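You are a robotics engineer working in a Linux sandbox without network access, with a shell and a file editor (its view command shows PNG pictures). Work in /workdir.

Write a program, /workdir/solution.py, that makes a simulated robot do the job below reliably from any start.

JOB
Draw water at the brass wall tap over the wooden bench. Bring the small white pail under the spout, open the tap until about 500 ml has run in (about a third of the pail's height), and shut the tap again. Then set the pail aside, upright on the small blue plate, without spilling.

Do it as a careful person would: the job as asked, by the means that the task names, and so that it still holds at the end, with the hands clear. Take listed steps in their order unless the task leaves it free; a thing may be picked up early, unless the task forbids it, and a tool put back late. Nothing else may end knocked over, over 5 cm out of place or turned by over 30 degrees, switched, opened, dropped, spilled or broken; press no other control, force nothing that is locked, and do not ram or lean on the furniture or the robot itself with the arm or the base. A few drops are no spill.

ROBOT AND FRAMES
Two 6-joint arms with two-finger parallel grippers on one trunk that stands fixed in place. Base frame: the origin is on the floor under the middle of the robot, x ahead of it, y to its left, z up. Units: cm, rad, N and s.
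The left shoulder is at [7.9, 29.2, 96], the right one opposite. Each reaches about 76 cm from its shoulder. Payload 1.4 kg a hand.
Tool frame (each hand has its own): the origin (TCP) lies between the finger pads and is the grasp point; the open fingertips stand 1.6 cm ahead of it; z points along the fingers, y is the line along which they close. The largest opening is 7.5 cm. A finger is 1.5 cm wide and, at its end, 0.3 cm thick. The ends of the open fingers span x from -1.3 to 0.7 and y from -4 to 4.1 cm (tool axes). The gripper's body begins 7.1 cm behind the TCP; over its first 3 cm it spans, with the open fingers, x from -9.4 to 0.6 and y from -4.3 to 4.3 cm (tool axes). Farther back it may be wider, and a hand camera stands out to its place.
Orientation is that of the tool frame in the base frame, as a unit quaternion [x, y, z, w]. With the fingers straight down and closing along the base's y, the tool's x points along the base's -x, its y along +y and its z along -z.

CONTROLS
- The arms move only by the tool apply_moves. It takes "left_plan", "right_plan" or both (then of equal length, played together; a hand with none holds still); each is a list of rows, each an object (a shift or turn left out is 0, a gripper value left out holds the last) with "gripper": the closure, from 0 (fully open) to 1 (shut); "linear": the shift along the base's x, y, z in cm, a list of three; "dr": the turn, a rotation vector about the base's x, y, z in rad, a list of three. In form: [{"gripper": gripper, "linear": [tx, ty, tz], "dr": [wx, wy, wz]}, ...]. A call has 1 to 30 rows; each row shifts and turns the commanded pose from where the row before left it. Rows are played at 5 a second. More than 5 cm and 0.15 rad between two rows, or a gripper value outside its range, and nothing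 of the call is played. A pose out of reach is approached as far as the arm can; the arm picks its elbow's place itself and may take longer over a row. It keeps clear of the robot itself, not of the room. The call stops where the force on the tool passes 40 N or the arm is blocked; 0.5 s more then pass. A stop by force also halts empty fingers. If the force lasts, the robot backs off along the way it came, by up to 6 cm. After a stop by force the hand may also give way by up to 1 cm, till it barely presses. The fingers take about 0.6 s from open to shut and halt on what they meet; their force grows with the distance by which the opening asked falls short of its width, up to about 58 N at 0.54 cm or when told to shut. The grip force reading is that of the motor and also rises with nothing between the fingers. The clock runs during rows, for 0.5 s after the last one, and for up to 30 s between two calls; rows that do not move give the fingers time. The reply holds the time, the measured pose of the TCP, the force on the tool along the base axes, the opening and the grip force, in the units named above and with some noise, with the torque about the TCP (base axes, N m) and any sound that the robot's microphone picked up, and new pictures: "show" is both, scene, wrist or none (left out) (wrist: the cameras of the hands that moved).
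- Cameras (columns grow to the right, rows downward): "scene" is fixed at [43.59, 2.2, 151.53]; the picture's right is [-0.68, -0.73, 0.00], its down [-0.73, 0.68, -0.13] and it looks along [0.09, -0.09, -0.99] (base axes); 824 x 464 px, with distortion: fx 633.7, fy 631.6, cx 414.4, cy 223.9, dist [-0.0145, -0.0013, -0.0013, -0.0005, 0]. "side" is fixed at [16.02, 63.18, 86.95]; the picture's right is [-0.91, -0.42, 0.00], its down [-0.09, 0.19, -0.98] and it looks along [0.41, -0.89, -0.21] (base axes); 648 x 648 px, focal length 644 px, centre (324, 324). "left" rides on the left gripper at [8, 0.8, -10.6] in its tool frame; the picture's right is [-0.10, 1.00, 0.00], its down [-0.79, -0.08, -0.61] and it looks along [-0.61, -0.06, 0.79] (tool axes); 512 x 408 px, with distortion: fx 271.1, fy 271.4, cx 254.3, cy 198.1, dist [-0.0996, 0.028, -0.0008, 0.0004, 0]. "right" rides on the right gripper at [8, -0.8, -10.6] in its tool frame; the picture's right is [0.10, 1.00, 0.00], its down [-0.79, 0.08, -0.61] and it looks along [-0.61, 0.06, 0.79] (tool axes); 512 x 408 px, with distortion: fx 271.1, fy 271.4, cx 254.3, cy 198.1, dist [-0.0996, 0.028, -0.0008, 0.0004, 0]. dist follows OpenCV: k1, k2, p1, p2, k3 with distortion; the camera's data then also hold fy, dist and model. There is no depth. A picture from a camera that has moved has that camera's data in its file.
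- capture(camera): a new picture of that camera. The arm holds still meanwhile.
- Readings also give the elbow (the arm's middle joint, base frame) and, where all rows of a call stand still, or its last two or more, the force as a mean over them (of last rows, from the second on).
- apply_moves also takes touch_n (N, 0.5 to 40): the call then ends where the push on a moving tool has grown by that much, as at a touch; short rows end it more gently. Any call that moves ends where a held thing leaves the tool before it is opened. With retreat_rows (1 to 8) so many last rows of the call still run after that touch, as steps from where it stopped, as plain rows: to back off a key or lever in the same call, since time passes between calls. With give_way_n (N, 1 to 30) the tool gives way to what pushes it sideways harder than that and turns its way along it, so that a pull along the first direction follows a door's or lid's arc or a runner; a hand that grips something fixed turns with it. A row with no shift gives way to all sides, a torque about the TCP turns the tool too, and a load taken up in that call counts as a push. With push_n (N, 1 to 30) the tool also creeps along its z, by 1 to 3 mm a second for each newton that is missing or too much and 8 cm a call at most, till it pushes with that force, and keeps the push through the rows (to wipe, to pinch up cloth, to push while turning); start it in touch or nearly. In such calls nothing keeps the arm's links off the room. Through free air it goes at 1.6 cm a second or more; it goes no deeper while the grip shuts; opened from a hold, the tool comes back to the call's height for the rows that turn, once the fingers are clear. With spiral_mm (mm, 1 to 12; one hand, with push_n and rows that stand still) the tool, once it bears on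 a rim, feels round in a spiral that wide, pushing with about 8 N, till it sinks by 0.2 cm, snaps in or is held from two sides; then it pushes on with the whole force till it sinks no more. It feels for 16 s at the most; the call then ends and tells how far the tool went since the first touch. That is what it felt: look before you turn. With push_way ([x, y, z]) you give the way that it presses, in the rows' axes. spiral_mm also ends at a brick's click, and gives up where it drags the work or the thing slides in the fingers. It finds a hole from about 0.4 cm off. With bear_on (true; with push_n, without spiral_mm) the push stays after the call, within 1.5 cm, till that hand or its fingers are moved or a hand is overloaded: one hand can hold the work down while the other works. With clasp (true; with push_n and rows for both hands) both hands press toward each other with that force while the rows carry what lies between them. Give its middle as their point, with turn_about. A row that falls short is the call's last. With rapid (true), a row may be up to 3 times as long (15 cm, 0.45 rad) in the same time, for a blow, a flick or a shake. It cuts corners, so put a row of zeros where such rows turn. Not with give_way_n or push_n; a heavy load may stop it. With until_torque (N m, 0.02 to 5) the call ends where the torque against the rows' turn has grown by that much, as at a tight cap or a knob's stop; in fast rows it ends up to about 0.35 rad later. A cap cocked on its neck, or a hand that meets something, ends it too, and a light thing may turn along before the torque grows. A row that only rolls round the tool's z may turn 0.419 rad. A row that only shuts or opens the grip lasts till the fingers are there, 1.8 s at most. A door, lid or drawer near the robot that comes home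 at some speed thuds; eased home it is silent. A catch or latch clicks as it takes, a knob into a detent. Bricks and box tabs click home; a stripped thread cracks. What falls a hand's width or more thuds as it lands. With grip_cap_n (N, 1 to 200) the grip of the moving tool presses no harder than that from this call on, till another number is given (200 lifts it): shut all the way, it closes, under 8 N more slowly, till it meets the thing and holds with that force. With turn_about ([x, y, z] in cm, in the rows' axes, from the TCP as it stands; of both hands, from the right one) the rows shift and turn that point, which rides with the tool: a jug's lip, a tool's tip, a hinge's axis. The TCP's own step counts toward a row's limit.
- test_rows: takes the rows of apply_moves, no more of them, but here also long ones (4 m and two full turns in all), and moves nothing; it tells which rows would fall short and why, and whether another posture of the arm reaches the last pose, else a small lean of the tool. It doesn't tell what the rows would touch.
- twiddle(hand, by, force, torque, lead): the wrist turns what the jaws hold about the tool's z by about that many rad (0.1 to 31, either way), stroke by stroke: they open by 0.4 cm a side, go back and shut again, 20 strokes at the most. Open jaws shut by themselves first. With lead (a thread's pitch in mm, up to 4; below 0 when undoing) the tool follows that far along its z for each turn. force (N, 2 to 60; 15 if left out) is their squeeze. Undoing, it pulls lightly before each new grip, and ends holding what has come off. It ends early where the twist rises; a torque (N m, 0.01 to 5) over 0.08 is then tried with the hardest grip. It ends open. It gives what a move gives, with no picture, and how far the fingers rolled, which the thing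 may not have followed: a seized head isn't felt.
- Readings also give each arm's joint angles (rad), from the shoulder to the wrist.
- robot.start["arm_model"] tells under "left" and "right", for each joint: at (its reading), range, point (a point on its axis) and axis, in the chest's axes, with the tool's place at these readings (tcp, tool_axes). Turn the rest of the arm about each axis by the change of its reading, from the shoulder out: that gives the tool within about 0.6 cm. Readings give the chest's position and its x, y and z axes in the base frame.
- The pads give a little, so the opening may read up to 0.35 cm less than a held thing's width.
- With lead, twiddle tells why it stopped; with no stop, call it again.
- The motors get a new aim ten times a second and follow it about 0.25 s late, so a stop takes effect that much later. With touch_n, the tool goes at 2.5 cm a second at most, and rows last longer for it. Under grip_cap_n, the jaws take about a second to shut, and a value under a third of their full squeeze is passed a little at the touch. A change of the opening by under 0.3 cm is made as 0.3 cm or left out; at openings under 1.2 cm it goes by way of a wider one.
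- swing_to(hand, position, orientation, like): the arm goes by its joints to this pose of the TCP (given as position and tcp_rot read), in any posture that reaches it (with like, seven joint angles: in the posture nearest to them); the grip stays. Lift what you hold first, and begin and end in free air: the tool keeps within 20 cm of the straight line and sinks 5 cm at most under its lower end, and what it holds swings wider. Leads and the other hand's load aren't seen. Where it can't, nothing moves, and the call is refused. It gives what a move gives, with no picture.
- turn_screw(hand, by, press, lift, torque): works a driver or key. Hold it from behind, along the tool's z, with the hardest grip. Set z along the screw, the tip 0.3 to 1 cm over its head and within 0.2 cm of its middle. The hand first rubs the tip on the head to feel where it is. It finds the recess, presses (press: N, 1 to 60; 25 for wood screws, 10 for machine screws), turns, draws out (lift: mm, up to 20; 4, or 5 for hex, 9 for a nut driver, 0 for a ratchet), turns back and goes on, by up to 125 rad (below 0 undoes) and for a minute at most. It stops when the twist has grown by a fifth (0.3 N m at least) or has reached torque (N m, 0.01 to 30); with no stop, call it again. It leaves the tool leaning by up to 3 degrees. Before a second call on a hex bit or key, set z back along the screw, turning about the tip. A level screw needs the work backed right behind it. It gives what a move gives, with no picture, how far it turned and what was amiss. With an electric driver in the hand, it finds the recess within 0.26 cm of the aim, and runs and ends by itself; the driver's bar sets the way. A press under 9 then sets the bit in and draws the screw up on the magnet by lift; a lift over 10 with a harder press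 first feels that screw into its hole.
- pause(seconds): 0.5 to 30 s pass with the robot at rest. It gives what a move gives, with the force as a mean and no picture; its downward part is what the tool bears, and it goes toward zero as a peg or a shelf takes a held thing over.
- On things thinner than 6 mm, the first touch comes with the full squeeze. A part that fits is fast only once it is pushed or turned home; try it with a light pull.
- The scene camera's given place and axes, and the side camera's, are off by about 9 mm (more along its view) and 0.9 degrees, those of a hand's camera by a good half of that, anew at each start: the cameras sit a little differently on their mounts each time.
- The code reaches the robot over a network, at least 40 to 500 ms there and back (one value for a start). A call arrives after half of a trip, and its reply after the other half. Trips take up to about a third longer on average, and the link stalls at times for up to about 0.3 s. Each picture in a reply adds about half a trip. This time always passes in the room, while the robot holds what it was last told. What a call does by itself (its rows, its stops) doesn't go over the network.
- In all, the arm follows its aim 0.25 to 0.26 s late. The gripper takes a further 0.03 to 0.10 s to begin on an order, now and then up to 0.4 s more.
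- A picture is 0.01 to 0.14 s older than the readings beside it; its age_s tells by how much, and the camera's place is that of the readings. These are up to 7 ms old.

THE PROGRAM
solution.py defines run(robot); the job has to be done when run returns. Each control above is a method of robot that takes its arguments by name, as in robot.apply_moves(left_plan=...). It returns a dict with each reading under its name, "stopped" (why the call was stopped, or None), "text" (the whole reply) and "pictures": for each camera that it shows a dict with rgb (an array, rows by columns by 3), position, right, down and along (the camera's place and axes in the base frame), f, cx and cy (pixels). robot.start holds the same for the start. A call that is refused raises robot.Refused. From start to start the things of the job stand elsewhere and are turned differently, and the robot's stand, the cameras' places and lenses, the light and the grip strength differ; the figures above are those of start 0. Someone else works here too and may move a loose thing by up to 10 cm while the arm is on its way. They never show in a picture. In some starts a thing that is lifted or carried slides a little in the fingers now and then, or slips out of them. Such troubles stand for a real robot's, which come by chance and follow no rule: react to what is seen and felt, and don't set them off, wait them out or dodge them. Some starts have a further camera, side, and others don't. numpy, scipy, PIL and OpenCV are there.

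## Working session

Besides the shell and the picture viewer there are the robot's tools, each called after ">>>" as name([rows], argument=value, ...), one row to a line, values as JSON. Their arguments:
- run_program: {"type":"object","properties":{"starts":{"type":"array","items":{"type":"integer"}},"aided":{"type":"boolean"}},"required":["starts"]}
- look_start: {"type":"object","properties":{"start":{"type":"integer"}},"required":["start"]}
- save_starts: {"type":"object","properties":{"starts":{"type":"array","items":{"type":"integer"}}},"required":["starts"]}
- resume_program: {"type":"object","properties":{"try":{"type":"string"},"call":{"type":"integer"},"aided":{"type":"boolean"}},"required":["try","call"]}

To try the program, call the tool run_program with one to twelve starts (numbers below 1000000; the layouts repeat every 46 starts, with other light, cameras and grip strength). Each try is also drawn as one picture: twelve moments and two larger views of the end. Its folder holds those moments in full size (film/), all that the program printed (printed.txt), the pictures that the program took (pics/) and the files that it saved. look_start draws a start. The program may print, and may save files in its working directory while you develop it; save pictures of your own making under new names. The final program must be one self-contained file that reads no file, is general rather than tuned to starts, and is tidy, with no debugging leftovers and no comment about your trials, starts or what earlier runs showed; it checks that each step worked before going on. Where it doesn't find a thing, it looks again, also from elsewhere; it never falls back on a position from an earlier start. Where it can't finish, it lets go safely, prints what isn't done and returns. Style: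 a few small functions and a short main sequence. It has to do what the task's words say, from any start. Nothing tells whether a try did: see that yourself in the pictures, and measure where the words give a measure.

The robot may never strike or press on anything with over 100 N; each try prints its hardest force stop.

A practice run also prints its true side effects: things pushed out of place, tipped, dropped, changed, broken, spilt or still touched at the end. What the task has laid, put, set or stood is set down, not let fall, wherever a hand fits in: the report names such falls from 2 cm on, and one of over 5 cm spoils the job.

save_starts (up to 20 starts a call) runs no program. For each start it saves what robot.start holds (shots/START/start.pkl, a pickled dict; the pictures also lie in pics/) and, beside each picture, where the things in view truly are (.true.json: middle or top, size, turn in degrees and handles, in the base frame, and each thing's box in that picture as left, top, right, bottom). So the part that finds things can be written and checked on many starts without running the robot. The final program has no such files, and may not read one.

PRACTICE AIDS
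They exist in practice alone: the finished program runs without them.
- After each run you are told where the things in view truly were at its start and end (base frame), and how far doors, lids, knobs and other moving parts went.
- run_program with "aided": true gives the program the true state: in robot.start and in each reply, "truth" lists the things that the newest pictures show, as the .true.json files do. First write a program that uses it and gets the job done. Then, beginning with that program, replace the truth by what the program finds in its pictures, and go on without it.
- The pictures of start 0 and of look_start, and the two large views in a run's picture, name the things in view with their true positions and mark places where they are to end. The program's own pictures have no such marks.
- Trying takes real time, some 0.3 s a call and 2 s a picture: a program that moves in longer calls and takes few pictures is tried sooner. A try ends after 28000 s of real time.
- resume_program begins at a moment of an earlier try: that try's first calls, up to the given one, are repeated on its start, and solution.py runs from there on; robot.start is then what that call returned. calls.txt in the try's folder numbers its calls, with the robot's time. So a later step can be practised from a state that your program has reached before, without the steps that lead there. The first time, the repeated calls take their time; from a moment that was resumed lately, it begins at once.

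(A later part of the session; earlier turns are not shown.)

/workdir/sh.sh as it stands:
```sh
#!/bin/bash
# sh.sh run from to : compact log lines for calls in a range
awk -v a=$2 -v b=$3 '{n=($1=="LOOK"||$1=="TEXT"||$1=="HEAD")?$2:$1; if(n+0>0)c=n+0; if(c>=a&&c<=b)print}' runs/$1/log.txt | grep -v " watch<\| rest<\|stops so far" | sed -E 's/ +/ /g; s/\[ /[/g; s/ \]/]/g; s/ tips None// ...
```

>>> run_program(starts=[4,41,3,0,19,21,29,36,17,30,45,28], aided=true)

```text
start 4: the program ran to its end; ended at 315 s after 172 calls; force stops 0; side effects: none; picture: runs/044_start4/film.png
truly, at the start (base frame, cm): small berry pail middle [58.1, -20.8, 52.0], turned -117.0 degrees; side plate middle [58.5, 7.9, 46.2], turned -180.0 degrees; shower flow control middle [68.9, -22.5, 104.0], turned to 0.0 degrees (shut 0.0, open 90.0); tap head middle [69.1, 0.0, 73.5], turned to 0.0 degrees (shut 0.0, open 85.0)
truly, at the end (base frame, cm): small berry pail middle [60.0, 6.9, 53.0], turned -71.0 degrees; side plate middle [59.7, 7.1, 46.2], turned -178.0 degrees; shower flow control middle [68.9, -22.5, 104.0], turned to 0.0 degrees (shut 0.0, open 90.0)
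truly, parts that move: shower flow control turns from 0 (shut) to 90 (open) degrees: 0 at the start, 0 to 0 on the way, 0 at the end; tap head turns from 0 (shut) to 85 (open) degrees: 0 at the start, 0 to 31.9 on the way, -0 at the end
LEVEL head 1.6
LEVEL 12.5 s, timed 290, gauge 302 (0.092) False
LEVEL head 1.6
LEVEL 21.5 s, timed 502, gauge 0 (0.011) True
LEVEL 21.5 s, timed 502, gauge 512 (0.052) True
LEVEL 21.5 s, timed 507, gauge 506 (0.085) True
LEVEL off 0.9 lean 3.7
About 507 ml drawn; the tap is shut; the pail stands on the plate.

real 400 s, cpu 23 s, 158 MB

start 41: the program ran to its end; ended at 429 s after 282 calls; force stops 0; side effects: none; picture: runs/044_start41/film.png
truly, at the start (base frame, cm): small berry pail middle [54.5, -32.8, 52.0], turned 49.0 degrees; side plate middle [53.7, 9.9, 46.2], turned -32.0 degrees; shower flow control middle [68.9, -22.5, 104.0], turned to 0.0 degrees (shut 0.0, open 90.0); tap head middle [69.1, 0.0, 73.5], turned to 0.0 degrees (shut 0.0, open 85.0)
truly, at the end (base frame, cm): small berry pail middle [55.0, 10.8, 52.7], turned 112.0 degrees; side plate middle [54.8, 10.8, 46.2], turned -48.0 degrees; shower flow control middle [68.9, -22.5, 104.0], turned to 0.0 degrees (shut 0.0, open 90.0)
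truly, parts that move: shower flow control turns from 0 (shut) to 90 (open) degrees: 0 at the start, 0 to 0 on the way, 0 at the end; tap head turns from 0 (shut) to 85 (open) degrees: 0 at the start, 0 to 31.4 on the way, -0 at the end; shower heat control turns from 0 (shut) to 180 (open) degrees: 0 at the start, 0 to 0 on the way, 0 at the end
LEVEL held up 85 hold<carry<fill<work
LEVEL held up 99 hold<carry<fill<work
LEVEL held up 104 hold<carry<fill<work
LEVEL held up 109 hold<carry<fill<work
LEVEL held up 114 hold<carry<fill<work
TROUBLE 174.0 the pail did not get to its place
LEVEL held up 119 hold<carry<fill<work
LEVEL held up 124 hold<carry<fill<work
LEVEL held up 129 hold<carry<fill<work
LEVEL held up 134 hold<carry<fill<work
LEVEL held up 139 hold<carry<fill<work
LEVEL head 1.3
LEVEL 12.3 s, timed 285, gauge 318 (0.102) False
LEVEL head 1.4
LEVEL 20.9 s, timed 493, gauge 506 (0.078) True
LEVEL 20.9 s, timed 500, gauge 490 (0.109) True
LEVEL off 0.8 lean 3.1
About 495 ml drawn; the tap is shut; the pail stands on the plate.

real 567 s, cpu 33 s, 158 MB

start 3: the program ran to its end; ended at 389 s after 189 calls; force stops 0; side effects: none; picture: runs/044_start3/film.png
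truly, at the start (base frame, cm): small berry pail middle [44.9, -15.1, 52.0], turned -76.0 degrees; side plate middle [44.1, 4.1, 46.2], turned 177.0 degrees; tap head middle [69.1, 0.0, 73.5], turned to 0.0 degrees (shut 0.0, open 85.0)
truly, at the end (base frame, cm): small berry pail middle [44.5, 3.2, 52.7], turned -118.0 degrees; side plate middle [44.4, 3.5, 46.2], turned 177.0 degrees
truly, parts that move: tap head turns from 0 (shut) to 85 (open) degrees: 0 at the start, 0 to 30.5 on the way, -0 at the end; shower flow control turns from 0 (shut) to 90 (open) degrees: 0 at the start, 0 to 0 on the way, 0 at the end
LEVEL head -0.4
LEVEL 12.4 s, timed 288, gauge 261 (0.082) False
LEVEL head -6.9
LEVEL 22.2 s, timed 508, gauge 501 (0.080) True
LEVEL 22.2 s, timed 504, gauge 501 (0.106) True
LEVEL off 0.7 lean 2.4
About 503 ml drawn; the tap is shut; the pail stands on the plate.

real 498 s, cpu 21 s, 155 MB

start 0: the program ran to its end; ended at 270 s after 153 calls; force stops 0; side effects: none; picture: runs/044_start0/film.png
truly, at the start (base frame, cm): small berry pail middle [51.9, -19.0, 52.0], turned 141.0 degrees; side plate middle [60.9, 3.4, 46.2], turned 71.0 degrees; shower flow control middle [68.9, -22.5, 104.0], turned to 0.0 degrees (shut 0.0, open 90.0); tap head middle [69.1, 0.0, 73.5], turned to 0.0 degrees (shut 0.0, open 85.0)
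truly, at the end (base frame, cm): small berry pail middle [61.5, 2.8, 52.7], turned -171.0 degrees; side plate middle [61.4, 2.9, 46.2], turned 71.0 degrees; shower flow control middle [68.9, -22.5, 104.0], turned to 0.0 degrees (shut 0.0, open 90.0)
truly, parts that move: shower flow control turns from 0 (shut) to 90 (open) degrees: 0 at the start, 0 to 0 on the way, 0 at the end; tap head turns from 0 (shut) to 85 (open) degrees: 0 at the start, 0 to 30.7 on the way, -0 at the end
LEVEL head -0.2
LEVEL 12.1 s, timed 281, gauge 276 (0.114) False
LEVEL head 0.5
LEVEL 21.7 s, timed 502, gauge 495 (0.081) True
LEVEL 21.7 s, timed 499, gauge 484 (0.118) True
LEVEL off 0.8 lean 1.2
About 492 ml drawn; the tap is shut; the pail stands on the plate.

real 359 s, cpu 19 s, 154 MB

start 19: the program ran to its end; ended at 338 s after 178 calls; force stops 0; side effects: none; picture: runs/044_start19/film.png
truly, at the start (base frame, cm): small berry pail middle [55.8, -29.4, 52.0], turned -147.0 degrees; side plate middle [50.0, 14.9, 46.2], turned 106.0 degrees; tap head middle [69.1, 0.0, 73.5], turned to 0.0 degrees (shut 0.0, open 85.0); shower heat control middle [68.9, -47.5, 104.0], turned to 0.0 degrees (shut 0.0, open 180.0)
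truly, at the end (base frame, cm): small berry pail middle [50.2, 14.8, 52.7], turned -102.0 degrees; side plate middle [50.0, 14.9, 46.2], turned 105.0 degrees; shower flow control middle [68.9, -22.5, 104.0], turned to 0.0 degrees (shut 0.0, open 90.0)
truly, parts that move: tap head turns from 0 (shut) to 85 (open) degrees: 0 at the start, 0 to 31.1 on the way, -0 at the end; shower heat control turns from 0 (shut) to 180 (open) degrees: 0 at the start, 0 to 0 on the way, 0 at the end; shower flow control turns from 0 (shut) to 90 (open) degrees: 0 at the start, 0 to 0 on the way, 0 at the end
LEVEL head 0.3
LEVEL 12.5 s, timed 290, gauge 282 (0.090) False
LEVEL head 0.6
TROUBLE 249.5 the left arm stopped: stopped in row 10 (left hand): the arm was blocked; the commanded pose is now the measured one
LEVEL 21.7 s, timed 501, gauge 506 (0.104) True
LEVEL off 1.2 lean 1.5
About 504 ml drawn; the tap is shut; the pail stands on the plate.

real 423 s, cpu 20 s, 159 MB

start 21: the program ran to its end; ended at 351 s after 169 calls; force stops 0; side effects: none; picture: runs/044_start21/film.png
truly, at the start (base frame, cm): small berry pail middle [51.3, -10.2, 52.0], turned -137.0 degrees; side plate middle [45.1, 16.2, 46.2], turned 27.0 degrees; shower flow control middle [68.9, -22.5, 104.0], turned to 0.0 degrees (shut 0.0, open 90.0); tap head middle [69.1, 0.0, 73.5], turned to 0.0 degrees (shut 0.0, open 85.0)
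truly, at the end (base frame, cm): small berry pail middle [45.5, 16.1, 52.9], turned -119.0 degrees; side plate middle [45.4, 16.1, 46.2], turned 26.0 degrees; shower flow control middle [68.9, -22.5, 104.0], turned to 0.0 degrees (shut 0.0, open 90.0)
truly, parts that move: shower flow control turns from 0 (shut) to 90 (open) degrees: 0 at the start, 0 to 0 on the way, 0 at the end; tap head turns from 0 (shut) to 85 (open) degrees: 0 at the start, 0 to 31.2 on the way, -0 at the end
LEVEL head -0.9
LEVEL 12.4 s, timed 288, gauge 271 (0.104) False
LEVEL head -0.1
TROUBLE 234.1 the left arm stopped: stopped in row 10 (left hand): the arm was blocked; the commanded pose is now the measured one
TROUBLE 242.7 the left arm stopped: stopped in row 8 (left hand): the arm was blocked; the commanded pose is now the measured one
LEVEL 22.1 s, timed 508, gauge 518 (0.119) True
LEVEL off 0.8 lean 3.1
About 513 ml drawn; the tap is shut; the pail stands on the plate.

real 450 s, cpu 18 s, 156 MB

start 29: the program ran to its end; ended at 427 s after 200 calls; force stops 0; side effects: none; picture: runs/044_start29/film.png
truly, at the start (base frame, cm): small berry pail middle [37.9, -26.2, 52.0], turned 98.0 degrees; side plate middle [46.5, -1.8, 46.2], turned -107.0 degrees; shower flow control middle [58.9, -22.5, 104.0], turned to 0.0 degrees (shut 0.0, open 90.0); tap head middle [59.1, 0.0, 73.5], turned to 0.0 degrees (shut 0.0, open 85.0); shower heat control middle [58.9, -47.5, 104.0], turned to 0.0 degrees (shut 0.0, open 180.0)
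truly, at the end (base frame, cm): small berry pail middle [46.8, -2.4, 52.7], turned 155.0 degrees; side plate middle [46.8, -2.2, 46.2], turned -107.0 degrees; shower flow control middle [58.9, -22.5, 104.0], turned to 0.0 degrees (shut 0.0, open 90.0); shower heat control middle [58.9, -47.5, 104.0], turned to 0.0 degrees (shut 0.0, open 180.0); tap head middle [59.1, 0.0, 73.5], turned to -0.0 degrees (shut 0.0, open 85.0)
truly, parts that move: shower flow control turns from 0 (shut) to 90 (open) degrees: 0 at the start, 0 to 0 on the way, 0 at the end; tap head turns from 0 (shut) to 85 (open) degrees: 0 at the start, 0 to 31.6 on the way, -0 at the end; shower heat control turns from 0 (shut) to 180 (open) degrees: 0 at the start, 0 to 0 on the way, 0 at the end
LEVEL head -1.1
LEVEL 12.7 s, timed 295, gauge 339 (0.086) False
LEVEL head 0.3
LEVEL 21.0 s, timed 498, gauge 392 (0.044) True
LEVEL head 1.0
LEVEL 24.9 s, timed 528, gauge 607 (0.084) True
LEVEL 24.9 s, timed 568, gauge 590 (0.110) True
LEVEL off 0.2 lean 1.0
About 579 ml drawn; the tap is shut; the pail stands on the plate.

real 520 s, cpu 23 s, 155 MB

start 36: the program ran to its end; ended at 322 s after 193 calls; force stops 0; side effects: none; picture: runs/044_start36/film.png
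truly, at the start (base frame, cm): small berry pail middle [34.9, -33.6, 52.0], turned 14.0 degrees; side plate middle [47.3, -3.5, 46.2], turned -50.0 degrees; shower flow control middle [58.9, -22.5, 104.0], turned to 0.0 degrees (shut 0.0, open 90.0); tap head middle [59.1, 0.0, 73.5], turned to 0.0 degrees (shut 0.0, open 85.0)
truly, at the end (base frame, cm): small berry pail middle [47.7, -4.1, 52.7], turned 78.0 degrees; side plate middle [47.6, -3.8, 46.2], turned -51.0 degrees; shower flow control middle [58.9, -22.5, 104.0], turned to 0.0 degrees (shut 0.0, open 90.0); tap head middle [59.1, 0.0, 73.5], turned to -0.0 degrees (shut 0.0, open 85.0)
truly, parts that move: shower flow control turns from 0 (shut) to 90 (open) degrees: 0 at the start, 0 to 0 on the way, 0 at the end; tap head turns from 0 (shut) to 85 (open) degrees: 0 at the start, 0 to 31.2 on the way, -0 at the end
LEVEL head -0.1
LEVEL 11.9 s, timed 276, gauge 297 (0.114) False
LEVEL head 0.1
LEVEL 21.4 s, timed 502, gauge 506 (0.085) True
LEVEL 21.4 s, timed 504, gauge 484 (0.111) True
LEVEL off 0.7 lean 0.9
About 494 ml drawn; the tap is shut; the pail stands on the plate.

real 414 s, cpu 26 s, 158 MB

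start 17: the program ran to its end; ended at 264 s after 156 calls; force stops 0; side effects: none; picture: runs/044_start17/film.png
truly, at the start (base frame, cm): small berry pail middle [46.3, -12.6, 52.0], turned -118.0 degrees; side plate middle [35.6, 18.8, 46.2], turned -167.0 degrees; shower flow control middle [58.9, -17.5, 104.0], turned to 0.0 degrees (shut 0.0, open 90.0); tap head middle [59.1, 5.0, 73.5], turned to 0.0 degrees (shut 0.0, open 85.0); shower heat control middle [58.9, -42.5, 104.0], turned to 0.0 degrees (shut 0.0, open 180.0)
truly, at the end (base frame, cm): small berry pail middle [35.7, 17.7, 52.7], turned -136.0 degrees; side plate middle [35.7, 17.8, 46.2], turned -163.0 degrees; shower heat control middle [58.9, -42.5, 104.0], turned to 0.0 degrees (shut 0.0, open 180.0); shower flow control middle [58.9, -17.5, 104.0], turned to 0.0 degrees (shut 0.0, open 90.0); tap head middle [59.1, 5.0, 73.5], turned to -0.0 degrees (shut 0.0, open 85.0)
truly, parts that move: shower flow control turns from 0 (shut) to 90 (open) degrees: 0 at the start, 0 to 0 on the way, 0 at the end; tap head turns from 0 (shut) to 85 (open) degrees: 0 at the start, 0 to 31.4 on the way, -0 at the end; shower heat control turns from 0 (shut) to 180 (open) degrees: 0 at the start, 0 to 0 on the way, 0 at the end
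LEVEL head -1.8
LEVEL 12.1 s, timed 281, gauge 302 (0.094) False
LEVEL head -1.7
LEVEL 21.7 s, timed 509, gauge 506 (0.063) True
LEVEL 21.7 s, timed 508, gauge 523 (0.111) True
LEVEL off 0.3 lean 2.0
About 515 ml drawn; the tap is shut; the pail stands on the plate.

real 350 s, cpu 21 s, 158 MB

start 30: the program ran to its end; ended at 361 s after 200 calls; force stops 0; side effects: none; picture: runs/044_start30/film.png
truly, at the start (base frame, cm): small berry pail middle [35.9, -34.6, 52.0], turned -81.0 degrees; side plate middle [39.3, -3.9, 46.2], turned 25.0 degrees; shower flow control middle [58.9, -27.5, 104.0], turned to 0.0 degrees (shut 0.0, open 90.0); tap head middle [59.1, -5.0, 73.5], turned to 0.0 degrees (shut 0.0, open 85.0)
truly, at the end (base frame, cm): small berry pail middle [39.8, -4.4, 52.7], turned -50.0 degrees; side plate middle [39.7, -4.3, 46.2], turned 26.0 degrees; shower flow control middle [58.9, -27.5, 104.0], turned to 0.0 degrees (shut 0.0, open 90.0); tap head middle [59.1, -5.0, 73.5], turned to -0.0 degrees (shut 0.0, open 85.0)
truly, parts that move: shower flow control turns from 0 (shut) to 90 (open) degrees: 0 at the start, 0 to 0 on the way, 0 at the end; tap head turns from 0 (shut) to 85 (open) degrees: 0 at the start, 0 to 31 on the way, -0 at the end
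LEVEL head -1.2
LEVEL 12.6 s, timed 292, gauge 302 (0.110) False
LEVEL head -0.5
LEVEL 21.6 s, timed 504, gauge 523 (0.085) True
LEVEL 21.6 s, timed 513, gauge 523 (0.103) True
LEVEL off 0.1 lean 0.5
About 518 ml drawn; the tap is shut; the pail stands on the plate.

real 464 s, cpu 24 s, 158 MB

start 45: the program ran to its end; ended at 306 s after 185 calls; force stops 0; side effects: none; picture: runs/044_start45/film.png
truly, at the start (base frame, cm): small berry pail middle [32.1, -33.0, 52.0], turned 0.0 degrees; side plate middle [41.2, -4.1, 46.2], turned -166.0 degrees; shower flow control middle [58.9, -22.5, 104.0], turned to 0.0 degrees (shut 0.0, open 90.0); tap head middle [59.1, 0.0, 73.5], turned to 0.0 degrees (shut 0.0, open 85.0); shower heat control middle [58.9, -47.5, 104.0], turned to 0.0 degrees (shut 0.0, open 180.0)
truly, at the end (base frame, cm): small berry pail middle [41.7, -5.2, 52.7], turned 73.0 degrees; side plate middle [41.8, -5.2, 46.2], turned -166.0 degrees; shower flow control middle [58.9, -22.5, 104.0], turned to 0.0 degrees (shut 0.0, open 90.0); tap head middle [59.1, 0.0, 73.5], turned to -0.0 degrees (shut 0.0, open 85.0)
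truly, parts that move: shower flow control turns from 0 (shut) to 90 (open) degrees: 0 at the start, 0 to 0 on the way, 0 at the end; tap head turns from 0 (shut) to 85 (open) degrees: 0 at the start, 0 to 31.1 on the way, -0 at the end; shower heat control turns from 0 (shut) to 180 (open) degrees: 0 at the start, 0 to 0 on the way, 0 at the end
LEVEL head 0.6
LEVEL 11.7 s, timed 271, gauge 323 (0.092) False
LEVEL head 0.8
LEVEL 20.9 s, timed 499, gauge 484 (0.081) True
LEVEL 20.9 s, timed 492, gauge 490 (0.094) True
LEVEL off 0.3 lean 0.7
About 491 ml drawn; the tap is shut; the pail stands on the plate.

real 394 s, cpu 24 s, 157 MB

start 28: the program ran to its end; ended at 387 s after 191 calls; force stops 0; side effects: none; picture: runs/044_start28/film.png
truly, at the start (base frame, cm): small berry pail middle [40.1, -19.6, 52.0], turned -80.0 degrees; side plate middle [46.3, 1.9, 46.2], turned 79.0 degrees; shower flow control middle [63.9, -22.5, 104.0], turned to 0.0 degrees (shut 0.0, open 90.0); tap head middle [64.1, 0.0, 73.5], turned to 0.0 degrees (shut 0.0, open 85.0); shower heat control middle [63.9, -47.5, 104.0], turned to 0.0 degrees (shut 0.0, open 180.0)
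truly, at the end (base frame, cm): small berry pail middle [47.1, 1.3, 52.7], turned -62.0 degrees; side plate middle [47.0, 1.3, 46.2], turned 80.0 degrees; shower flow control middle [63.9, -22.5, 104.0], turned to 0.0 degrees (shut 0.0, open 90.0); shower heat control middle [63.9, -47.5, 104.0], turned to 0.0 degrees (shut 0.0, open 180.0)
truly, parts that move: shower flow control turns from 0 (shut) to 90 (open) degrees: 0 at the start, 0 to 0 on the way, 0 at the end; tap head turns from 0 (shut) to 85 (open) degrees: 0 at the start, 0 to 31.2 on the way, -0 at the end; shower heat control turns from 0 (shut) to 180 (open) degrees: 0 at the start, 0 to 0 on the way, 0 at the end
LEVEL head 0.5
LEVEL 12.4 s, timed 288, gauge 292 (0.099) False
LEVEL head -0.2
LEVEL 21.9 s, timed 509, gauge 518 (0.072) True
LEVEL 21.9 s, timed 513, gauge 506 (0.103) True
LEVEL off 0.8 lean 2.0
About 510 ml drawn; the tap is shut; the pail stands on the plate.

real 466 s, cpu 20 s, 156 MB
```

```bash
cd /workdir && ./sh.sh 044_start41 55 150 215 | grep -v "^ *[0-9]* r "
```

```text
 55 l t96.3 carry<fill to [53.31 4.61 65.04] err [0.04 -0.11 -0.01] [0.2 -0.2 0.4] F [1.3, -2.3, -6.0] w 0.54 el 1.827 ht -22/63 lag [0.9 -0.4 1.8 -2.1 -2. 0.1] 
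 56 l t97.7 carry<fill to [53.97 6.22 65.03] err [0.08 0.12 -0.02] [-0.1 0. 0.1] F [1.3, -0.4, -2.9] w 0.54 el 1.84 ht -20/63 lag [0.8 -0.5 1.8 -1.9 -2.1 0.1] 
 57 l t99.1 carry<fill to [54.57 7.93 65.04] err [-0.03 -0.08 0.14] [0. 0.1 -0.5] F [2.1, -1.3, -4.4] w 0.54 el 1.852 ht -18/63 lag [0.9 -0.4 1.6 -1.9 -2.3 0.5] 
 58 l t100.6 carry<fill to [55.36 9.19 65.18] err [-0.19 0.01 -0.08] [0.1 -0.3 0.] F [1.2, -0.8, -7.4] w 0.54 el 1.843 ht -15/62 lag [1.1 -0.4 1.7 -1.8 -2. 0.5] 
 59 l t102.0 carry<fill to [56.17 10.52 65.19] err [-0.08 -0.04 -0.05] [0.1 -0. 0.2] F [-0.4, -0.1, -2.8] w 0.51 el 1.817 ht -12/61 lag [1.1 -0.4 1.8 -1.7 -2.1 0.3] 
 60 l t103.7 carry<fill to [56.99 11.44 64.9] err [-0.01 -0.07 0.] [-0.2 -0.1 -0.1] F [-1.0, 0.8, -3.8] w 0.51 el 1.756 ht -9/58 lag [1.2 -0.3 1.8 -1.4 -2. 0.4] 
 61 l t105.3 carry<fill to [57.9 12.39 64.67] err [0.08 -0.06 0.22] [-0.3 -0.2 -0.2] F [-2.5, 0.6, -1.2] w 0.51 el 1.682 ht -5/54 lag [1.1 -0.3 1.6 -1. -1.9 0.5] 
 62 l t107.3 hold<carry to [59.78 13.44 64.87] err [0.5 -0.09 1.08] [-0.1 -0.5 0.] F [-2.6, 0.7, 1.4] w 0.51 el 1.506 ht 5/52 lag [0.6 -0.2 0.5 -0.7 -1.5 0.4] 
 63 l t108.6 hold<carry to [59.78 13.44 64.87] err [0.18 -0.02 0.23] [0. -0.2 -0.] F [-3.2, 1.0, 1.8] w 0.51 el 1.506 ht 5/51 lag [0.4 -0.2 0.3 -0.7 -1.3 0.4] 
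LOOK 65 right t112.8 hold<carry<fill<work {'tap': 0.74, 'plate': 0.52, 'pail': 0.6} fix [-0.76 -0.26 0.23] [-2.97 1.65 -0.51]
 head 0.0 (true 0.0) plate [53.14 9.37] true [53.7, 9.9, 46.2] pail [59.6 8.32 56.44] lean 7.7 true [59.9, 8.1, 56.4] 10
 66 l t114.9 hold<carry to [58.24 12.74 65.16] err [0.16 0.2 -0.72] [-0.5 -0.7 0.5] F [4.4, -1.1, -5.5] w 0.51 el 1.51 ht 7/49 lag [0.2 -0.4 1. -0.2 -0.7 -0.1] 
 67 l t116.1 hold<carry to [58.24 12.74 65.16] err [-0.49 0.25 -0.46] [0.6 1. 0.] F [1.5, 0.0, -4.2] w 0.51 el 1.524 ht 8/47 lag [0.7 -0.6 1.4 -0.7 -1.6 -0.1] 
 68 l t117.3 hold<carry to [58.24 12.74 65.16] err [-0.21 0.21 -0.18] [0.4 0.7 0.1] F [1.9, -1.1, -4.3] w 0.51 el 1.515 ht 8/47 lag [0.9 -0.8 1.6 -1.2 -2.3 -0.2] 
 69 l t119.0 hold<carry to [56.52 12.06 65.21] err [0.39 -0.29 0.33] [-0.5 -0.9 -0.3] F [5.6, -1.3, -5.1] w 0.51 el 1.515 ht 9/46 lag [0.5 -0.5 1.3 -0.7 -1.4 0.1] 
LOOK 70 right t119.8 hold<carry<fill<work {'tap': 0.76, 'plate': 0.43, 'pail': 0.6} fix [-0.22 -0.1 0.22] [-2.94 1.6 -0.51]
 head 0.0 (true 0.0) plate [53.73 9.58] true [53.7, 9.9, 46.2] pail [56.46 7.66 55.84] lean 13.5 true [55.9, 7.4, 56.4] 17
 71 l t121.9 hold<carry to [55.85 11.56 65.93] err [-0.22 0.04 -0.36] [0.4 0.4 0.2] F [1.3, -1.1, -4.3] w 0.51 el 1.515 ht 12/44 lag [0.8 -0.6 1.7 -1.1 -1.8 -0.1] 
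LOOK 72 right t122.8 hold<carry<fill<work {'tap': 0.77, 'plate': 0.37, 'pail': 0.6} fix [-0.61 -0.31 0.31] [-2.97 1.62 -0.51]
 head 0.0 (true 0.0) plate [53.34 9.37] true [53.7, 9.9, 46.2] pail [54.27 7.85 56.3] lean 18.9 true [54.4, 7.6, 56.4] 21
 73 l t125.2 hold<carry to [57.26 10.34 65.24] err [0.68 -0.29 1.53] [-0.7 -1.5 -0.2] F [-2.6, 1.6, 0.7] w 0.51 el 1.227 ht 18/42 lag [0.1 -0.3 0.1 -0.2 -0.4 0.3] 
 74 l t126.6 hold<carry to [57.26 10.34 65.24] err [0.06 -0.04 0.25] [0. -0. 0.3] F [-7.1, 5.3, 3.6] w 0.51 el 1.213 ht 19/41 lag [0. -0.2 -0.1 -0.3 -0.4 0.] 
LOOK 75 right t127.6 hold<carry<fill<work {'tap': 0.72, 'plate': 0.38, 'pail': 0.45} fix [-0.89 -0.41 0.44] [-2.96 1.65 -0.5]
 head 0.0 (true 0.0) plate [53.1 9.41] true [53.7, 9.9, 46.2] 
LOOK 77 right t130.9 hold<carry<fill<work {'tap': 0.74, 'plate': 0.65, 'pail': 0.45} fix [-1.89 -0.11 0.79] [-3.29 0.57 -0.37]
 head 0.0 (true 0.0) plate [53.47 8.56] true [53.7, 9.9, 46.2] 
 TEXT 78 None ['right hand out of reach, approached as far as the arm can: row 8 (row 8: the arm would meet the other arm; short by 1.2 cm and 0.07 rad)']
 TEXT 79 None ['right hand out of reach, approached as far as the arm can: row 1 (row 1: the arm would meet the other arm; short by 0.4 cm and 0.017 rad)']
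 TEXT 80 None ['right hand out of reach, approached as far as the arm can: row 1 (row 1: the arm would meet the other arm; short by 0.4 cm and 0.017 rad)']
LOOK 81 right t136.3 hold<carry<fill<work {'tap': 0.82, 'plate': 0.44, 'pail': 0.6} fix [-0.05 -0.3 0.06] [-2.68 2.13 -0.39]
 head 0.0 (true 0.0) plate [53.43 9.78] true [53.7, 9.9, 46.2] pail [55.98 6.85 56.41] lean 23.7 true [55.8, 6.5, 56.4] 25
 TEXT 82 None ['left hand out of reach, approached as far as the arm can: row 2 (row 2: the arm would meet the other arm; short by 0.4 cm and 0.017 rad)']
 82 l t138.0 hold<carry to [58.01 9.15 65.67] err [-0.7 1.11 -0.19] [-2.8 -1.9 -1.6] F [-2.9, 1.5, 0.7] w 0.51 el 1.213 ht 19/41 lag [0.1 -0.2 -0.1 -0.2 -0.4 0.2] 
 TEXT 83 None ['left hand out of reach, approached as far as the arm can: row 2 (row 2: the arm would meet the other arm; short by 0.6 cm and 0.017 rad)']
 83 l t139.0 hold<carry to [58.01 9.15 65.67] err [-0.7 1.11 -0.19] [-2.8 -1.9 -1.6] F [-3.9, 3.0, 1.5] w 0.51 el 1.213 ht 19/41 lag [0.1 -0.2 -0.1 -0.2 -0.4 0.2] 
 TEXT 84 None ['left hand out of reach, approached as far as the arm can: row 2 (row 2: the arm would meet the other arm; short by 0.4 cm and 0.017 rad)']
 84 l t140.0 hold<carry to [58.01 9.15 65.67] err [-0.7 1.11 -0.2] [-2.8 -1.9 -1.6] F [-3.6, 2.2, 1.0] w 0.51 el 1.213 ht 19/41 lag [0.1 -0.2 -0.1 -0.2 -0.4 0.2] 
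 85 l t141.0 relax<hold<carry to [57.36 10.07 65.34] err [-0.04 0.17 0.14] [0.3 0.4 -0.] F [-5.3, 3.5, 2.3] w 0.51 el 1.208 ht 19/41 lag [0. -0.2 -0.1 -0.3 -0.4 0.] 
LEVEL held up 85 hold<carry<fill<work
LOOK 87 right t143.3 hold<carry<fill<work {'tap': 0.83, 'plate': 0.37, 'pail': 0.52} fix [-0.92 0.01 0.28] [-2.91 1.68 -0.48]
 head 0.0 (true 0.0) plate [53.34 9.54] true [53.7, 9.9, 46.2] pail [55.85 6.44 55.37] lean 21.5 true [55.9, 6.4, 56.4] 25
 TEXT 88 None ['left hand out of reach, approached as far as the arm can: row 4 (row 4: the arm would meet the other arm; short by 0.4 cm and 0.017 rad)']
 88 l t145.4 hold<carry to [58.21 8.87 66.33] err [-0.31 0.6 -0.41] [-2.8 -0.4 0.3] F [-5.8, 2.7, 1.9] w 0.51 el 1.091 ht 22/41 lag [0. -0.2 -0.1 -0.3 -0.4 0.] 
 TEXT 89 None ['left hand out of reach, approached as far as the arm can: row 3 (row 3: the arm would meet the other arm; short by 0.3 cm and 0.017 rad)']
 89 l t146.6 hold<carry to [58.21 8.87 66.33] err [-0.31 0.59 -0.41] [-2.8 -0.5 0.2] F [-5.4, 3.1, 2.2] w 0.51 el 1.089 ht 22/41 lag [0. -0.2 -0.1 -0.3 -0.4 0.] 
 TEXT 90 None ['left hand out of reach, approached as far as the arm can: row 2 (row 2: the arm would meet the other arm; short by 0.3 cm and 0.017 rad)']
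 90 l t147.7 hold<carry to [58.21 8.87 66.33] err [-0.31 0.59 -0.41] [-2.8 -0.5 0.2] F [-5.0, 3.6, 2.3] w 0.51 el 1.089 ht 22/41 lag [0. -0.2 -0.1 -0.3 -0.4 0.] 
LOOK 91 right t148.5 hold<carry<fill<work {'tap': 0.8, 'plate': 0.38, 'pail': 0.53} fix [-0.86 0.08 0.21] [-2.92 1.68 -0.5]
 head 0.0 (true 0.0) plate [53.38 9.55] true [53.7, 9.9, 46.2] pail [56.6 6.15 56.75] lean 22.3 true [56.4, 6.1, 56.6] 27
 TEXT 92 None ['left hand out of reach, approached as far as the arm can: row 2 (row 2: the arm would meet the other arm; short by 0.3 cm and 0.017 rad)']
 92 l t150.2 hold<carry to [58.42 9.3 65.14] err [-0.52 0.14 0.78] [-0.2 -3.5 -0.7] F [-5.5, 3.6, 1.4] w 0.51 el 1.089 ht 22/41 lag [0. -0.2 -0.1 -0.3 -0.4 0.] 
 TEXT 93 None ['left hand out of reach, approached as far as the arm can: row 2 (row 2: the arm would meet the other arm; short by 0.4 cm and 0.017 rad)']
 93 l t151.2 hold<carry to [58.42 9.3 65.14] err [-0.52 0.14 0.78] [-0.2 -3.5 -0.7] F [-4.5, 2.9, 1.9] w 0.51 el 1.089 ht 22/41 lag [0. -0.2 -0.1 -0.3 -0.4 0.] 
 TEXT 94 None ['left hand out of reach, approached as far as the arm can: row 2 (row 2: the arm would meet the other arm; short by 0.3 cm and 0.017 rad)']
 94 l t152.2 hold<carry to [58.42 9.3 65.14] err [-0.51 0.14 0.78] [-0.2 -3.5 -0.7] F [-3.9, 4.4, 1.6] w 0.51 el 1.089 ht 22/41 lag [0. -0.2 -0.1 -0.3 -0.4 0.] 
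LOOK 95 right t153.0 hold<carry<fill<work {'tap': 0.77, 'plate': 0.38, 'pail': 0.48} fix [-0.93 0.03 0.25] [-2.92 1.68 -0.5]
 head 0.0 (true 0.0) plate [53.3 9.53] true [53.7, 9.9, 46.2] pail [56.46 6.11 56.82] lean 22.8 true [56.4, 6.1, 56.6] 27
 TEXT 96 None ['left hand out of reach, approached as far as the arm can: row 2 (row 2: the arm would meet the other arm; short by 0.7 cm and 0.017 rad)']
 96 l t154.7 hold<carry to [59.51 8.66 65.08] err [-1.6 0.77 0.83] [1.2 -1.4 -0.6] F [-4.6, 3.4, 1.2] w 0.51 el 1.089 ht 22/41 lag [0. -0.1 -0.1 -0.3 -0.4 0.] 
 TEXT 97 None ['left hand out of reach, approached as far as the arm can: row 1 (row 1: the arm would meet the other arm; short by 0.4 cm and 0.0 rad)']
 97 l t155.5 hold<carry to [59.51 8.66 65.08] err [-1.6 0.76 0.83] [1.2 -1.4 -0.6] F [-5.0, 3.0, 1.6] w 0.51 el 1.089 ht 22/41 lag [0. -0.1 -0.1 -0.3 -0.4 0.] 
 TEXT 98 None ['left hand out of reach, approached as far as the arm can: row 1 (row 1: the arm would meet the other arm; short by 0.3 cm and 0.0 rad)']
 98 l t156.3 hold<carry to [59.51 8.66 65.08] err [-1.6 0.76 0.83] [1.2 -1.4 -0.6] F [-4.1, 3.9, 2.2] w 0.51 el 1.089 ht 22/41 lag [0. -0.1 -0.1 -0.3 -0.4 0.] 
 99 l t157.3 relax<hold<carry to [57.95 9.29 65.79] err [-0.04 0.13 0.12] [0.3 0.4 -0.] F [-4.7, 3.3, 1.1] w 0.51 el 1.087 ht 22/41 lag [0. -0.1 -0.1 -0.3 -0.4 0.] 
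LEVEL held up 99 hold<carry<fill<work
LOOK 100 right t158.2 hold<carry<fill<work {'tap': 0.79, 'plate': 0.38, 'pail': 0.48} fix [-0.87 0.03 0.23] [-2.92 1.68 -0.49]
 head 0.0 (true 0.0) plate [53.36 9.54] true [53.7, 9.9, 46.2] pail [56.37 6.1 56.95] lean 23.4 true [56.4, 6.0, 56.6] 27
 TEXT 101 None ['left hand out of reach, approached as far as the arm can: row 2 (row 2: the arm would meet the other arm; short by 0.8 cm and 0.017 rad)']
 101 l t159.8 hold<carry to [59.51 8.6 64.78] err [-1.6 0.84 1.14] [-0.1 -2.1 -1.4] F [-3.9, 3.0, 2.4] w 0.51 el 1.087 ht 22/41 lag [0. -0.1 -0.1 -0.3 -0.4 0.] 
 TEXT 102 None ['left hand out of reach, approached as far as the arm can: row 2 (row 2: the arm would meet the other arm; short by 0.8 cm and 0.017 rad)']
 102 l t160.8 hold<carry to [59.51 8.6 64.78] err [-1.6 0.84 1.14] [-0.1 -2.1 -1.4] F [-4.7, 2.7, 1.1] w 0.51 el 1.087 ht 22/41 lag [0. -0.1 -0.1 -0.3 -0.4 0.] 
 TEXT 103 None ['left hand out of reach, approached as far as the arm can: row 2 (row 2: the arm would meet the other arm; short by 0.7 cm and 0.017 rad)']
 103 l t161.9 hold<carry to [59.51 8.6 64.78] err [-1.6 0.84 1.14] [-0.1 -2.1 -1.4] F [-4.0, 2.6, 0.3] w 0.51 el 1.087 ht 22/41 lag [0. -0.1 -0.1 -0.3 -0.4 0.] 
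 104 l t162.9 relax<hold<carry to [57.95 9.29 65.79] err [-0.04 0.14 0.13] [0.3 0.4 -0.] F [-4.5, 2.5, 0.6] w 0.51 el 1.087 ht 22/41 lag [0. -0.1 -0.1 -0.3 -0.4 0.] 
LEVEL held up 104 hold<carry<fill<work
LOOK 105 right t163.7 hold<carry<fill<work {'tap': 0.78, 'plate': 0.38, 'pail': 0.53} fix [-1.01 -0.03 0.29] [-2.92 1.69 -0.49]
 head 0.0 (true 0.0) plate [53.23 9.51] true [53.7, 9.9, 46.2] pail [56.34 5.96 56.91] lean 22.6 true [56.4, 6.0, 56.6] 27
 TEXT 106 None ['left hand out of reach, approached as far as the arm can: row 1 (row 1: the arm would meet the other arm; short by 0.3 cm and 0.0 rad)']
 106 l t165.2 hold<carry to [59.65 8.76 64.6] err [-1.74 0.67 1.31] [0.9 -1.5 -0.6] F [-3.4, 2.7, 1.9] w 0.51 el 1.087 ht 22/41 lag [0. -0.1 -0.1 -0.3 -0.4 0.] 
 TEXT 107 None ['left hand out of reach, approached as far as the arm can: row 1 (row 1: the arm would meet the other arm; short by 0.4 cm and 0.0 rad)']
 107 l t166.0 hold<carry to [59.65 8.76 64.6] err [-1.74 0.67 1.31] [0.9 -1.5 -0.6] F [-4.2, 2.8, 1.4] w 0.51 el 1.087 ht 22/41 lag [0. -0.1 -0.1 -0.3 -0.4 0.] 
 TEXT 108 None ['left hand out of reach, approached as far as the arm can: row 1 (row 1: the arm would meet the other arm; short by 0.4 cm and 0.0 rad)']
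 108 l t166.8 hold<carry to [59.65 8.76 64.6] err [-1.74 0.66 1.31] [0.9 -1.5 -0.6] F [-3.8, 3.4, 0.6] w 0.51 el 1.087 ht 22/41 lag [0. -0.1 -0.1 -0.3 -0.4 0.] 
 109 l t167.8 relax<hold<carry to [57.95 9.29 65.79] err [-0.03 0.16 0.11] [0.3 0.4 -0.] F [-4.0, 3.1, 1.1] w 0.51 el 1.087 ht 22/41 lag [0. -0.2 -0.1 -0.3 -0.4 0.] 
LEVEL held up 109 hold<carry<fill<work
LOOK 110 right t168.7 hold<carry<fill<work {'tap': 0.79, 'plate': 0.38, 'pail': 0.5} fix [-0.98 -0.03 0.29] [-2.93 1.68 -0.48]
 head 0.0 (true 0.0) plate [53.26 9.5] true [53.7, 9.9, 46.2] pail [56.38 6. 56.8] lean 22.8 true [56.4, 6.0, 56.6] 27
 TEXT 111 None ['left hand out of reach, approached as far as the arm can: row 2 (row 2: the arm would meet the other arm; short by 0.8 cm and 0.017 rad)']
 111 l t170.3 hold<carry to [59.61 8.77 64.69] err [-1.7 0.68 1.21] [1. -1.4 -0.6] F [-4.4, 2.4, 1.6] w 0.51 el 1.087 ht 22/41 lag [0. -0.2 -0.1 -0.3 -0.4 0.] 
 TEXT 112 None ['left hand out of reach, approached as far as the arm can: row 2 (row 2: the arm would meet the other arm; short by 0.7 cm and 0.017 rad)']
 112 l t171.3 hold<carry to [59.61 8.77 64.69] err [-1.7 0.67 1.21] [1. -1.4 -0.6] F [-4.6, 2.4, 1.2] w 0.51 el 1.086 ht 22/41 lag [0. -0.2 -0.1 -0.3 -0.4 0.] 
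 TEXT 113 None ['left hand out of reach, approached as far as the arm can: row 1 (row 1: the arm would meet the other arm; short by 0.3 cm and 0.0 rad)']
 113 l t172.1 hold<carry to [59.61 8.77 64.69] err [-1.7 0.67 1.21] [1. -1.4 -0.6] F [-4.7, 3.2, 1.8] w 0.51 el 1.086 ht 22/41 lag [0. -0.2 -0.1 -0.3 -0.4 0.] 
 114 l t173.2 relax<hold<carry to [57.95 9.29 65.79] err [-0.01 0.19 0.11] [0.3 0.4 -0.] F [-5.3, 3.4, 1.9] w 0.51 el 1.086 ht 22/41 lag [0. -0.2 -0.1 -0.3 -0.4 0.] 
LEVEL held up 114 hold<carry<fill<work
LOOK 115 right t174.0 hold<carry<fill<work {'tap': 0.79, 'plate': 0.39, 'pail': 0.51} fix [-1.01 -0. 0.28] [-2.92 1.69 -0.49]
 head 0.0 (true 0.0) plate [53.23 9.52] true [53.7, 9.9, 46.2] pail [56.22 5.99 56.91] lean 23.1 true [56.4, 6.0, 56.5] 27
TROUBLE 174.0 the pail did not get to its place
 TEXT 116 None ['left hand out of reach, approached as far as the arm can: row 1 (row 1: the arm would meet the other arm; short by 0.3 cm and 0.0 rad)']
 116 l t175.4 hold<carry to [59.41 8.77 64.74] err [-1.47 0.71 1.16] [0.6 -3.1 -1.] F [-4.6, 2.5, 1.0] w 0.51 el 1.086 ht 22/41 lag [0. -0.2 -0.1 -0.3 -0.4 0.] 
 TEXT 117 None ['left hand out of reach, approached as far as the arm can: row 2 (row 2: the arm would meet the other arm; short by 0.8 cm and 0.017 rad)']
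 117 l t176.4 hold<carry to [59.41 8.77 64.74] err [-1.47 0.7 1.16] [0.6 -3.1 -1.] F [-4.4, 2.8, 1.7] w 0.51 el 1.086 ht 22/41 lag [0. -0.2 -0.1 -0.3 -0.4 0.] 
 TEXT 118 None ['left hand out of reach, approached as far as the arm can: row 1 (row 1: the arm would meet the other arm; short by 0.4 cm and 0.0 rad)']
 118 l t177.3 hold<carry to [59.41 8.77 64.74] err [-1.46 0.7 1.16] [0.6 -3.1 -1.] F [-5.4, 3.0, 1.6] w 0.51 el 1.086 ht 22/41 lag [0. -0.2 -0.1 -0.3 -0.4 0.] 
 119 l t178.3 relax<hold<carry to [57.95 9.29 65.79] err [-0. 0.18 0.11] [0.3 0.4 -0.] F [-5.3, 2.9, 2.2] w 0.51 el 1.086 ht 22/41 lag [0. -0.2 -0.1 -0.3 -0.4 0.] 
LEVEL held up 119 hold<carry<fill<work
LOOK 120 right t179.1 hold<carry<fill<work {'tap': 0.79, 'plate': 0.39, 'pail': 0.55} fix [-1.05 -0.06 0.33] [-2.94 1.67 -0.48]
 head 0.0 (true 0.0) plate [53.21 9.49] true [53.7, 9.9, 46.2] pail [56.19 5.92 56.97] lean 23.0 true [56.5, 6.0, 56.5] 27
 TEXT 121 None ['left hand out of reach, approached as far as the arm can: row 1 (row 1: the arm would meet the other arm; short by 0.3 cm and 0.0 rad)']
 121 l t180.6 hold<carry to [59.45 8.83 64.67] err [-1.5 0.64 1.23] [0.6 -3.2 -1.] F [-5.3, 2.7, 0.7] w 0.51 el 1.084 ht 22/41 lag [0. -0.2 -0.1 -0.3 -0.4 0.] 
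 TEXT 122 None ['left hand out of reach, approached as far as the arm can: row 2 (row 2: the arm would meet the other arm; short by 0.8 cm and 0.017 rad)']
 122 l t181.6 hold<carry to [59.45 8.83 64.67] err [-1.49 0.64 1.23] [0.6 -3.2 -1.] F [-4.2, 3.4, 1.7] w 0.51 el 1.084 ht 22/41 lag [0. -0.2 -0.1 -0.3 -0.4 0.] 
 TEXT 123 None ['left hand out of reach, approached as far as the arm can: row 1 (row 1: the arm would meet the other arm; short by 0.3 cm and 0.0 rad)']
 123 l t182.4 hold<carry to [59.45 8.83 64.67] err [-1.49 0.64 1.22] [0.6 -3.2 -1.] F [-4.8, 3.6, 2.1] w 0.51 el 1.084 ht 22/41 lag [0. -0.2 -0.1 -0.3 -0.4 0.] 
 124 l t183.4 relax<hold<carry to [57.95 9.29 65.79] err [-0.02 0.13 0.14] [0.3 0.4 -0.1] F [2.9, 0.3, -2.3] w 0.51 el 1.084 ht 22/41 lag [0. -0.1 -0.1 -0.3 -0.4 0.1] 
LEVEL held up 124 hold<carry<fill<work
LOOK 125 right t184.3 hold<carry<fill<work {'tap': 0.8, 'plate': 0.39, 'pail': 0.47} fix [-1.02 -0.02 0.28] [-2.93 1.67 -0.48]
 head 0.0 (true 0.0) plate [53.21 9.49] true [53.7, 9.9, 46.2] pail [56.23 6.04 56.89] lean 23.3 true [56.4, 6.0, 56.5] 27
 TEXT 126 None ['left hand out of reach, approached as far as the arm can: row 2 (row 2: the arm would meet the other arm; short by 0.8 cm and 0.017 rad)']
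 126 l t185.9 hold<carry to [59.4 8.79 64.73] err [-1.46 0.7 1.16] [1. -3.2 -1.1] F [-1.9, 1.5, 0.4] w 0.51 el 1.084 ht 22/41 lag [0. -0.2 -0.1 -0.4 -0.5 -0.] 
 TEXT 127 None ['left hand out of reach, approached as far as the arm can: row 2 (row 2: the arm would meet the other arm; short by 0.7 cm and 0.017 rad)']
 127 l t186.9 hold<carry to [59.4 8.79 64.73] err [-1.46 0.7 1.16] [1. -3.2 -1.1] F [-1.2, 1.7, 0.2] w 0.51 el 1.084 ht 22/41 lag [0. -0.2 -0.1 -0.4 -0.5 -0.] 
 TEXT 128 None ['left hand out of reach, approached as far as the arm can: row 1 (row 1: the arm would meet the other arm; short by 0.3 cm and 0.017 rad)']
 128 l t187.7 hold<carry to [59.4 8.79 64.73] err [-1.47 0.7 1.15] [1. -3.2 -1.1] F [-1.3, 1.7, 0.4] w 0.51 el 1.084 ht 22/41 lag [0. -0.2 -0.1 -0.4 -0.5 -0.] 
 129 l t188.8 relax<hold<carry to [57.95 9.29 65.79] err [-0.02 0.2 0.09] [0.4 0.5 0.] F [-1.3, -0.2, 0.1] w 0.51 el 1.084 ht 22/41 lag [0. -0.2 -0.1 -0.4 -0.5 -0.] 
LEVEL held up 129 hold<carry<fill<work
LOOK 130 right t189.6 hold<carry<fill<work {'tap': 0.82, 'plate': 0.39, 'pail': 0.52} fix [-0.93 -0.01 0.26] [-2.93 1.69 -0.49]
 head 0.0 (true 0.0) plate [53.26 9.49] true [53.7, 9.9, 46.2] pail [56.37 6.05 56.75] lean 23.0 true [56.4, 6.0, 56.5] 27
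 TEXT 131 None ['left hand out of reach, approached as far as the arm can: row 2 (row 2: the arm would meet the other arm; short by 0.7 cm and 0.017 rad)']
 131 l t191.2 hold<carry to [59.3 8.76 64.86] err [-1.37 0.73 1.01] [0.8 -3.4 -1.1] F [-1.8, 0.8, -0.2] w 0.51 el 1.084 ht 22/41 lag [0. -0.2 -0.1 -0.4 -0.5 -0.] 
 TEXT 132 None ['left hand out of reach, approached as far as the arm can: row 2 (row 2: the arm would meet the other arm; short by 0.7 cm and 0.017 rad)']
 132 l t192.3 hold<carry to [59.3 8.76 64.86] err [-1.37 0.73 1.01] [0.8 -3.4 -1.1] F [-0.8, 1.5, 1.1] w 0.51 el 1.084 ht 22/41 lag [0. -0.2 -0.1 -0.4 -0.5 -0.] 
 TEXT 133 None ['left hand out of reach, approached as far as the arm can: row 2 (row 2: the arm would meet the other arm; short by 0.6 cm and 0.017 rad)']
 133 l t193.3 hold<carry to [59.3 8.76 64.86] err [-1.37 0.73 1.01] [0.8 -3.4 -1.1] F [-1.1, 0.7, -0.3] w 0.51 el 1.084 ht 22/41 lag [0. -0.2 -0.1 -0.4 -0.5 -0.] 
 134 l t194.4 relax<hold<carry to [57.95 9.29 65.79] err [-0.02 0.2 0.08] [0.4 0.5 0.] F [-1.5, 1.0, 0.7] w 0.51 el 1.084 ht 22/41 lag [0. -0.2 -0.1 -0.4 -0.5 -0.] 
LEVEL held up 134 hold<carry<fill<work
LOOK 135 right t195.2 hold<carry<fill<work {'tap': 0.81, 'plate': 0.39, 'pail': 0.54} fix [-1. -0.03 0.29] [-2.94 1.68 -0.48]
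 head 0.0 (true 0.0) plate [53.19 9.49] true [53.7, 9.9, 46.2] pail [56.23 6.05 56.83] lean 23.1 true [56.4, 6.0, 56.5] 27
 TEXT 136 None ['left hand out of reach, approached as far as the arm can: row 2 (row 2: the arm would meet the other arm; short by 0.7 cm and 0.017 rad)']
 136 l t196.8 hold<carry to [60.38 8.28 64.72] err [-2.46 1.21 1.14] [3.7 0.9 -0.1] F [-0.9, 0.8, 0.6] w 0.51 el 1.084 ht 22/41 lag [0. -0.2 -0.1 -0.4 -0.5 -0.] 
 TEXT 137 None ['left hand out of reach, approached as far as the arm can: row 2 (row 2: the arm would meet the other arm; short by 0.8 cm and 0.017 rad)']
 137 l t197.8 hold<carry to [60.38 8.28 64.72] err [-2.46 1.21 1.14] [3.7 0.9 -0.1] F [-1.3, 0.2, -0.6] w 0.51 el 1.084 ht 22/41 lag [0. -0.2 -0.1 -0.4 -0.5 -0.] 
 TEXT 138 None ['left hand out of reach, approached as far as the arm can: row 2 (row 2: the arm would meet the other arm; short by 0.7 cm and 0.017 rad)']
 138 l t198.9 hold<carry to [60.38 8.28 64.72] err [-2.46 1.21 1.14] [3.7 0.9 -0.1] F [-1.4, 0.7, -0.9] w 0.51 el 1.084 ht 22/41 lag [0. -0.2 -0.1 -0.4 -0.5 -0.] 
 139 l t199.9 relax<hold<carry to [57.95 9.29 65.79] err [-0.03 0.2 0.06] [0.4 0.5 0.] F [-1.6, 1.3, 1.4] w 0.51 el 1.084 ht 22/41 lag [0. -0.2 -0.1 -0.4 -0.5 -0.] 
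LEVEL held up 139 hold<carry<fill<work
LOOK 140 right t200.8 hold<carry<fill<work {'tap': 0.8, 'plate': 0.39, 'pail': 0.58} fix [-0.95 -0.02 0.25] [-2.94 1.68 -0.49]
 head 0.0 (true 0.0) plate [53.24 9.48] true [53.7, 9.9, 46.2] pail [56.15 6.18 56.91] lean 24.2 true [56.4, 6.0, 56.5] 27
 TEXT 141 None ['left hand out of reach, approached as far as the arm can: row 2 (row 2: the arm would meet the other arm; short by 0.7 cm and 0.017 rad)']
 141 l t202.4 hold<carry to [60.36 8.29 64.65] err [-2.43 1.19 1.22] [4.6 1.7 -0.2] F [-5.6, 2.5, 1.3] w 0.51 el 1.08 ht 22/41 lag [0. -0.2 -0.1 -0.4 -0.5 -0.] 
 142 l t204.1 hold<carry to [60.36 8.29 64.65] err [-0.04 0.08 0.22] [1.1 0. -0.1] F [2.4, -2.8, -1.7] w 0.51 el 0.906 ht 18/41 lag [0.1 -0.3 -0.3 -1.4 -0.5 0.1] 
LOOK 143 right t204.9 hold<carry<fill<work {'tap': 0.84, 'plate': 0.43, 'pail': 0.56} fix [-0.49 0.18 -0.06] [-2.93 1.68 -0.53]
 head 0.0 (true 0.0) plate [53.68 9.49] true [53.7, 9.9, 46.2] pail [59.06 4.32 55.83] lean 21.0 true [59.0, 4.2, 55.7] 23
 144 l t207.4 hold<carry to [60.55 8.4 64.44] err [-0.04 -0. -0.73] [-0.2 -0.2 0.6] F [5.5, -4.1, -3.5] w 0.51 el 1.133 ht 9/46 lag [0.1 -0.3 0.5 -1.1 -0.2 -0.7] 
 145 l t208.6 hold<carry to [60.55 8.4 64.44] err [-0.29 0.16 -0.52] [0.1 0.4 -0.2] F [5.1, -2.4, -5.1] w 0.51 el 1.154 ht 9/45 lag [0.3 -0.4 1. -1.2 -0.5 -0.5] 
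 146 l t209.8 hold<carry to [60.55 8.4 64.44] err [-0.46 0.23 -0.35] [0.5 1.1 -0.1] F [0.0, -0.5, -3.7] w 0.51 el 1.154 ht 10/45 lag [0.8 -0.6 1.3 -1.7 -1.6 -0.4] 
 147 l t211.9 hold<carry to [60.78 8.41 64.] err [-0.18 0.05 -0.25] [0.3 0.9 -0.1] F [1.0, -0.7, -1.6] w 0.48 el 1.295 ht 2/49 lag [1. -0.7 1.6 -2. -2.5 -0.3] 
 148 l t213.9 hold<carry to [61.07 8.38 63.68] err [0.19 -0.11 0.3] [-0.1 -0.1 0.] F [1.7, -1.8, -2.0] w 0.48 el 1.398 ht -5/56 lag [0.8 -0.6 1.3 -2.1 -2.3 -0.4] 
LOOK 149 right t214.7 hold<carry<fill<work {'tap': 0.84, 'plate': 0.56, 'pail': 0.65} fix [-0.44 0.26 -0.1] [-2.96 1.66 -0.52]
 head 0.0 (true 0.0) plate [53.68 9.51] true [53.7, 9.9, 46.2] pail [62.17 2.33 55.86] lean 4.1 true [61.9, 2.1, 55.5] 2
 150 l t216.7 hold<carry to [61.2 8.38 63.62] err [-0.3 0.15 -0.22] [0.5 -0.2 -0.1] F [-2.4, 1.2, -2.0] w 0.48 el 1.37 ht -6/52 lag [1.1 -0.7 1.5 -2.4 -2.1 -0.1] 
```

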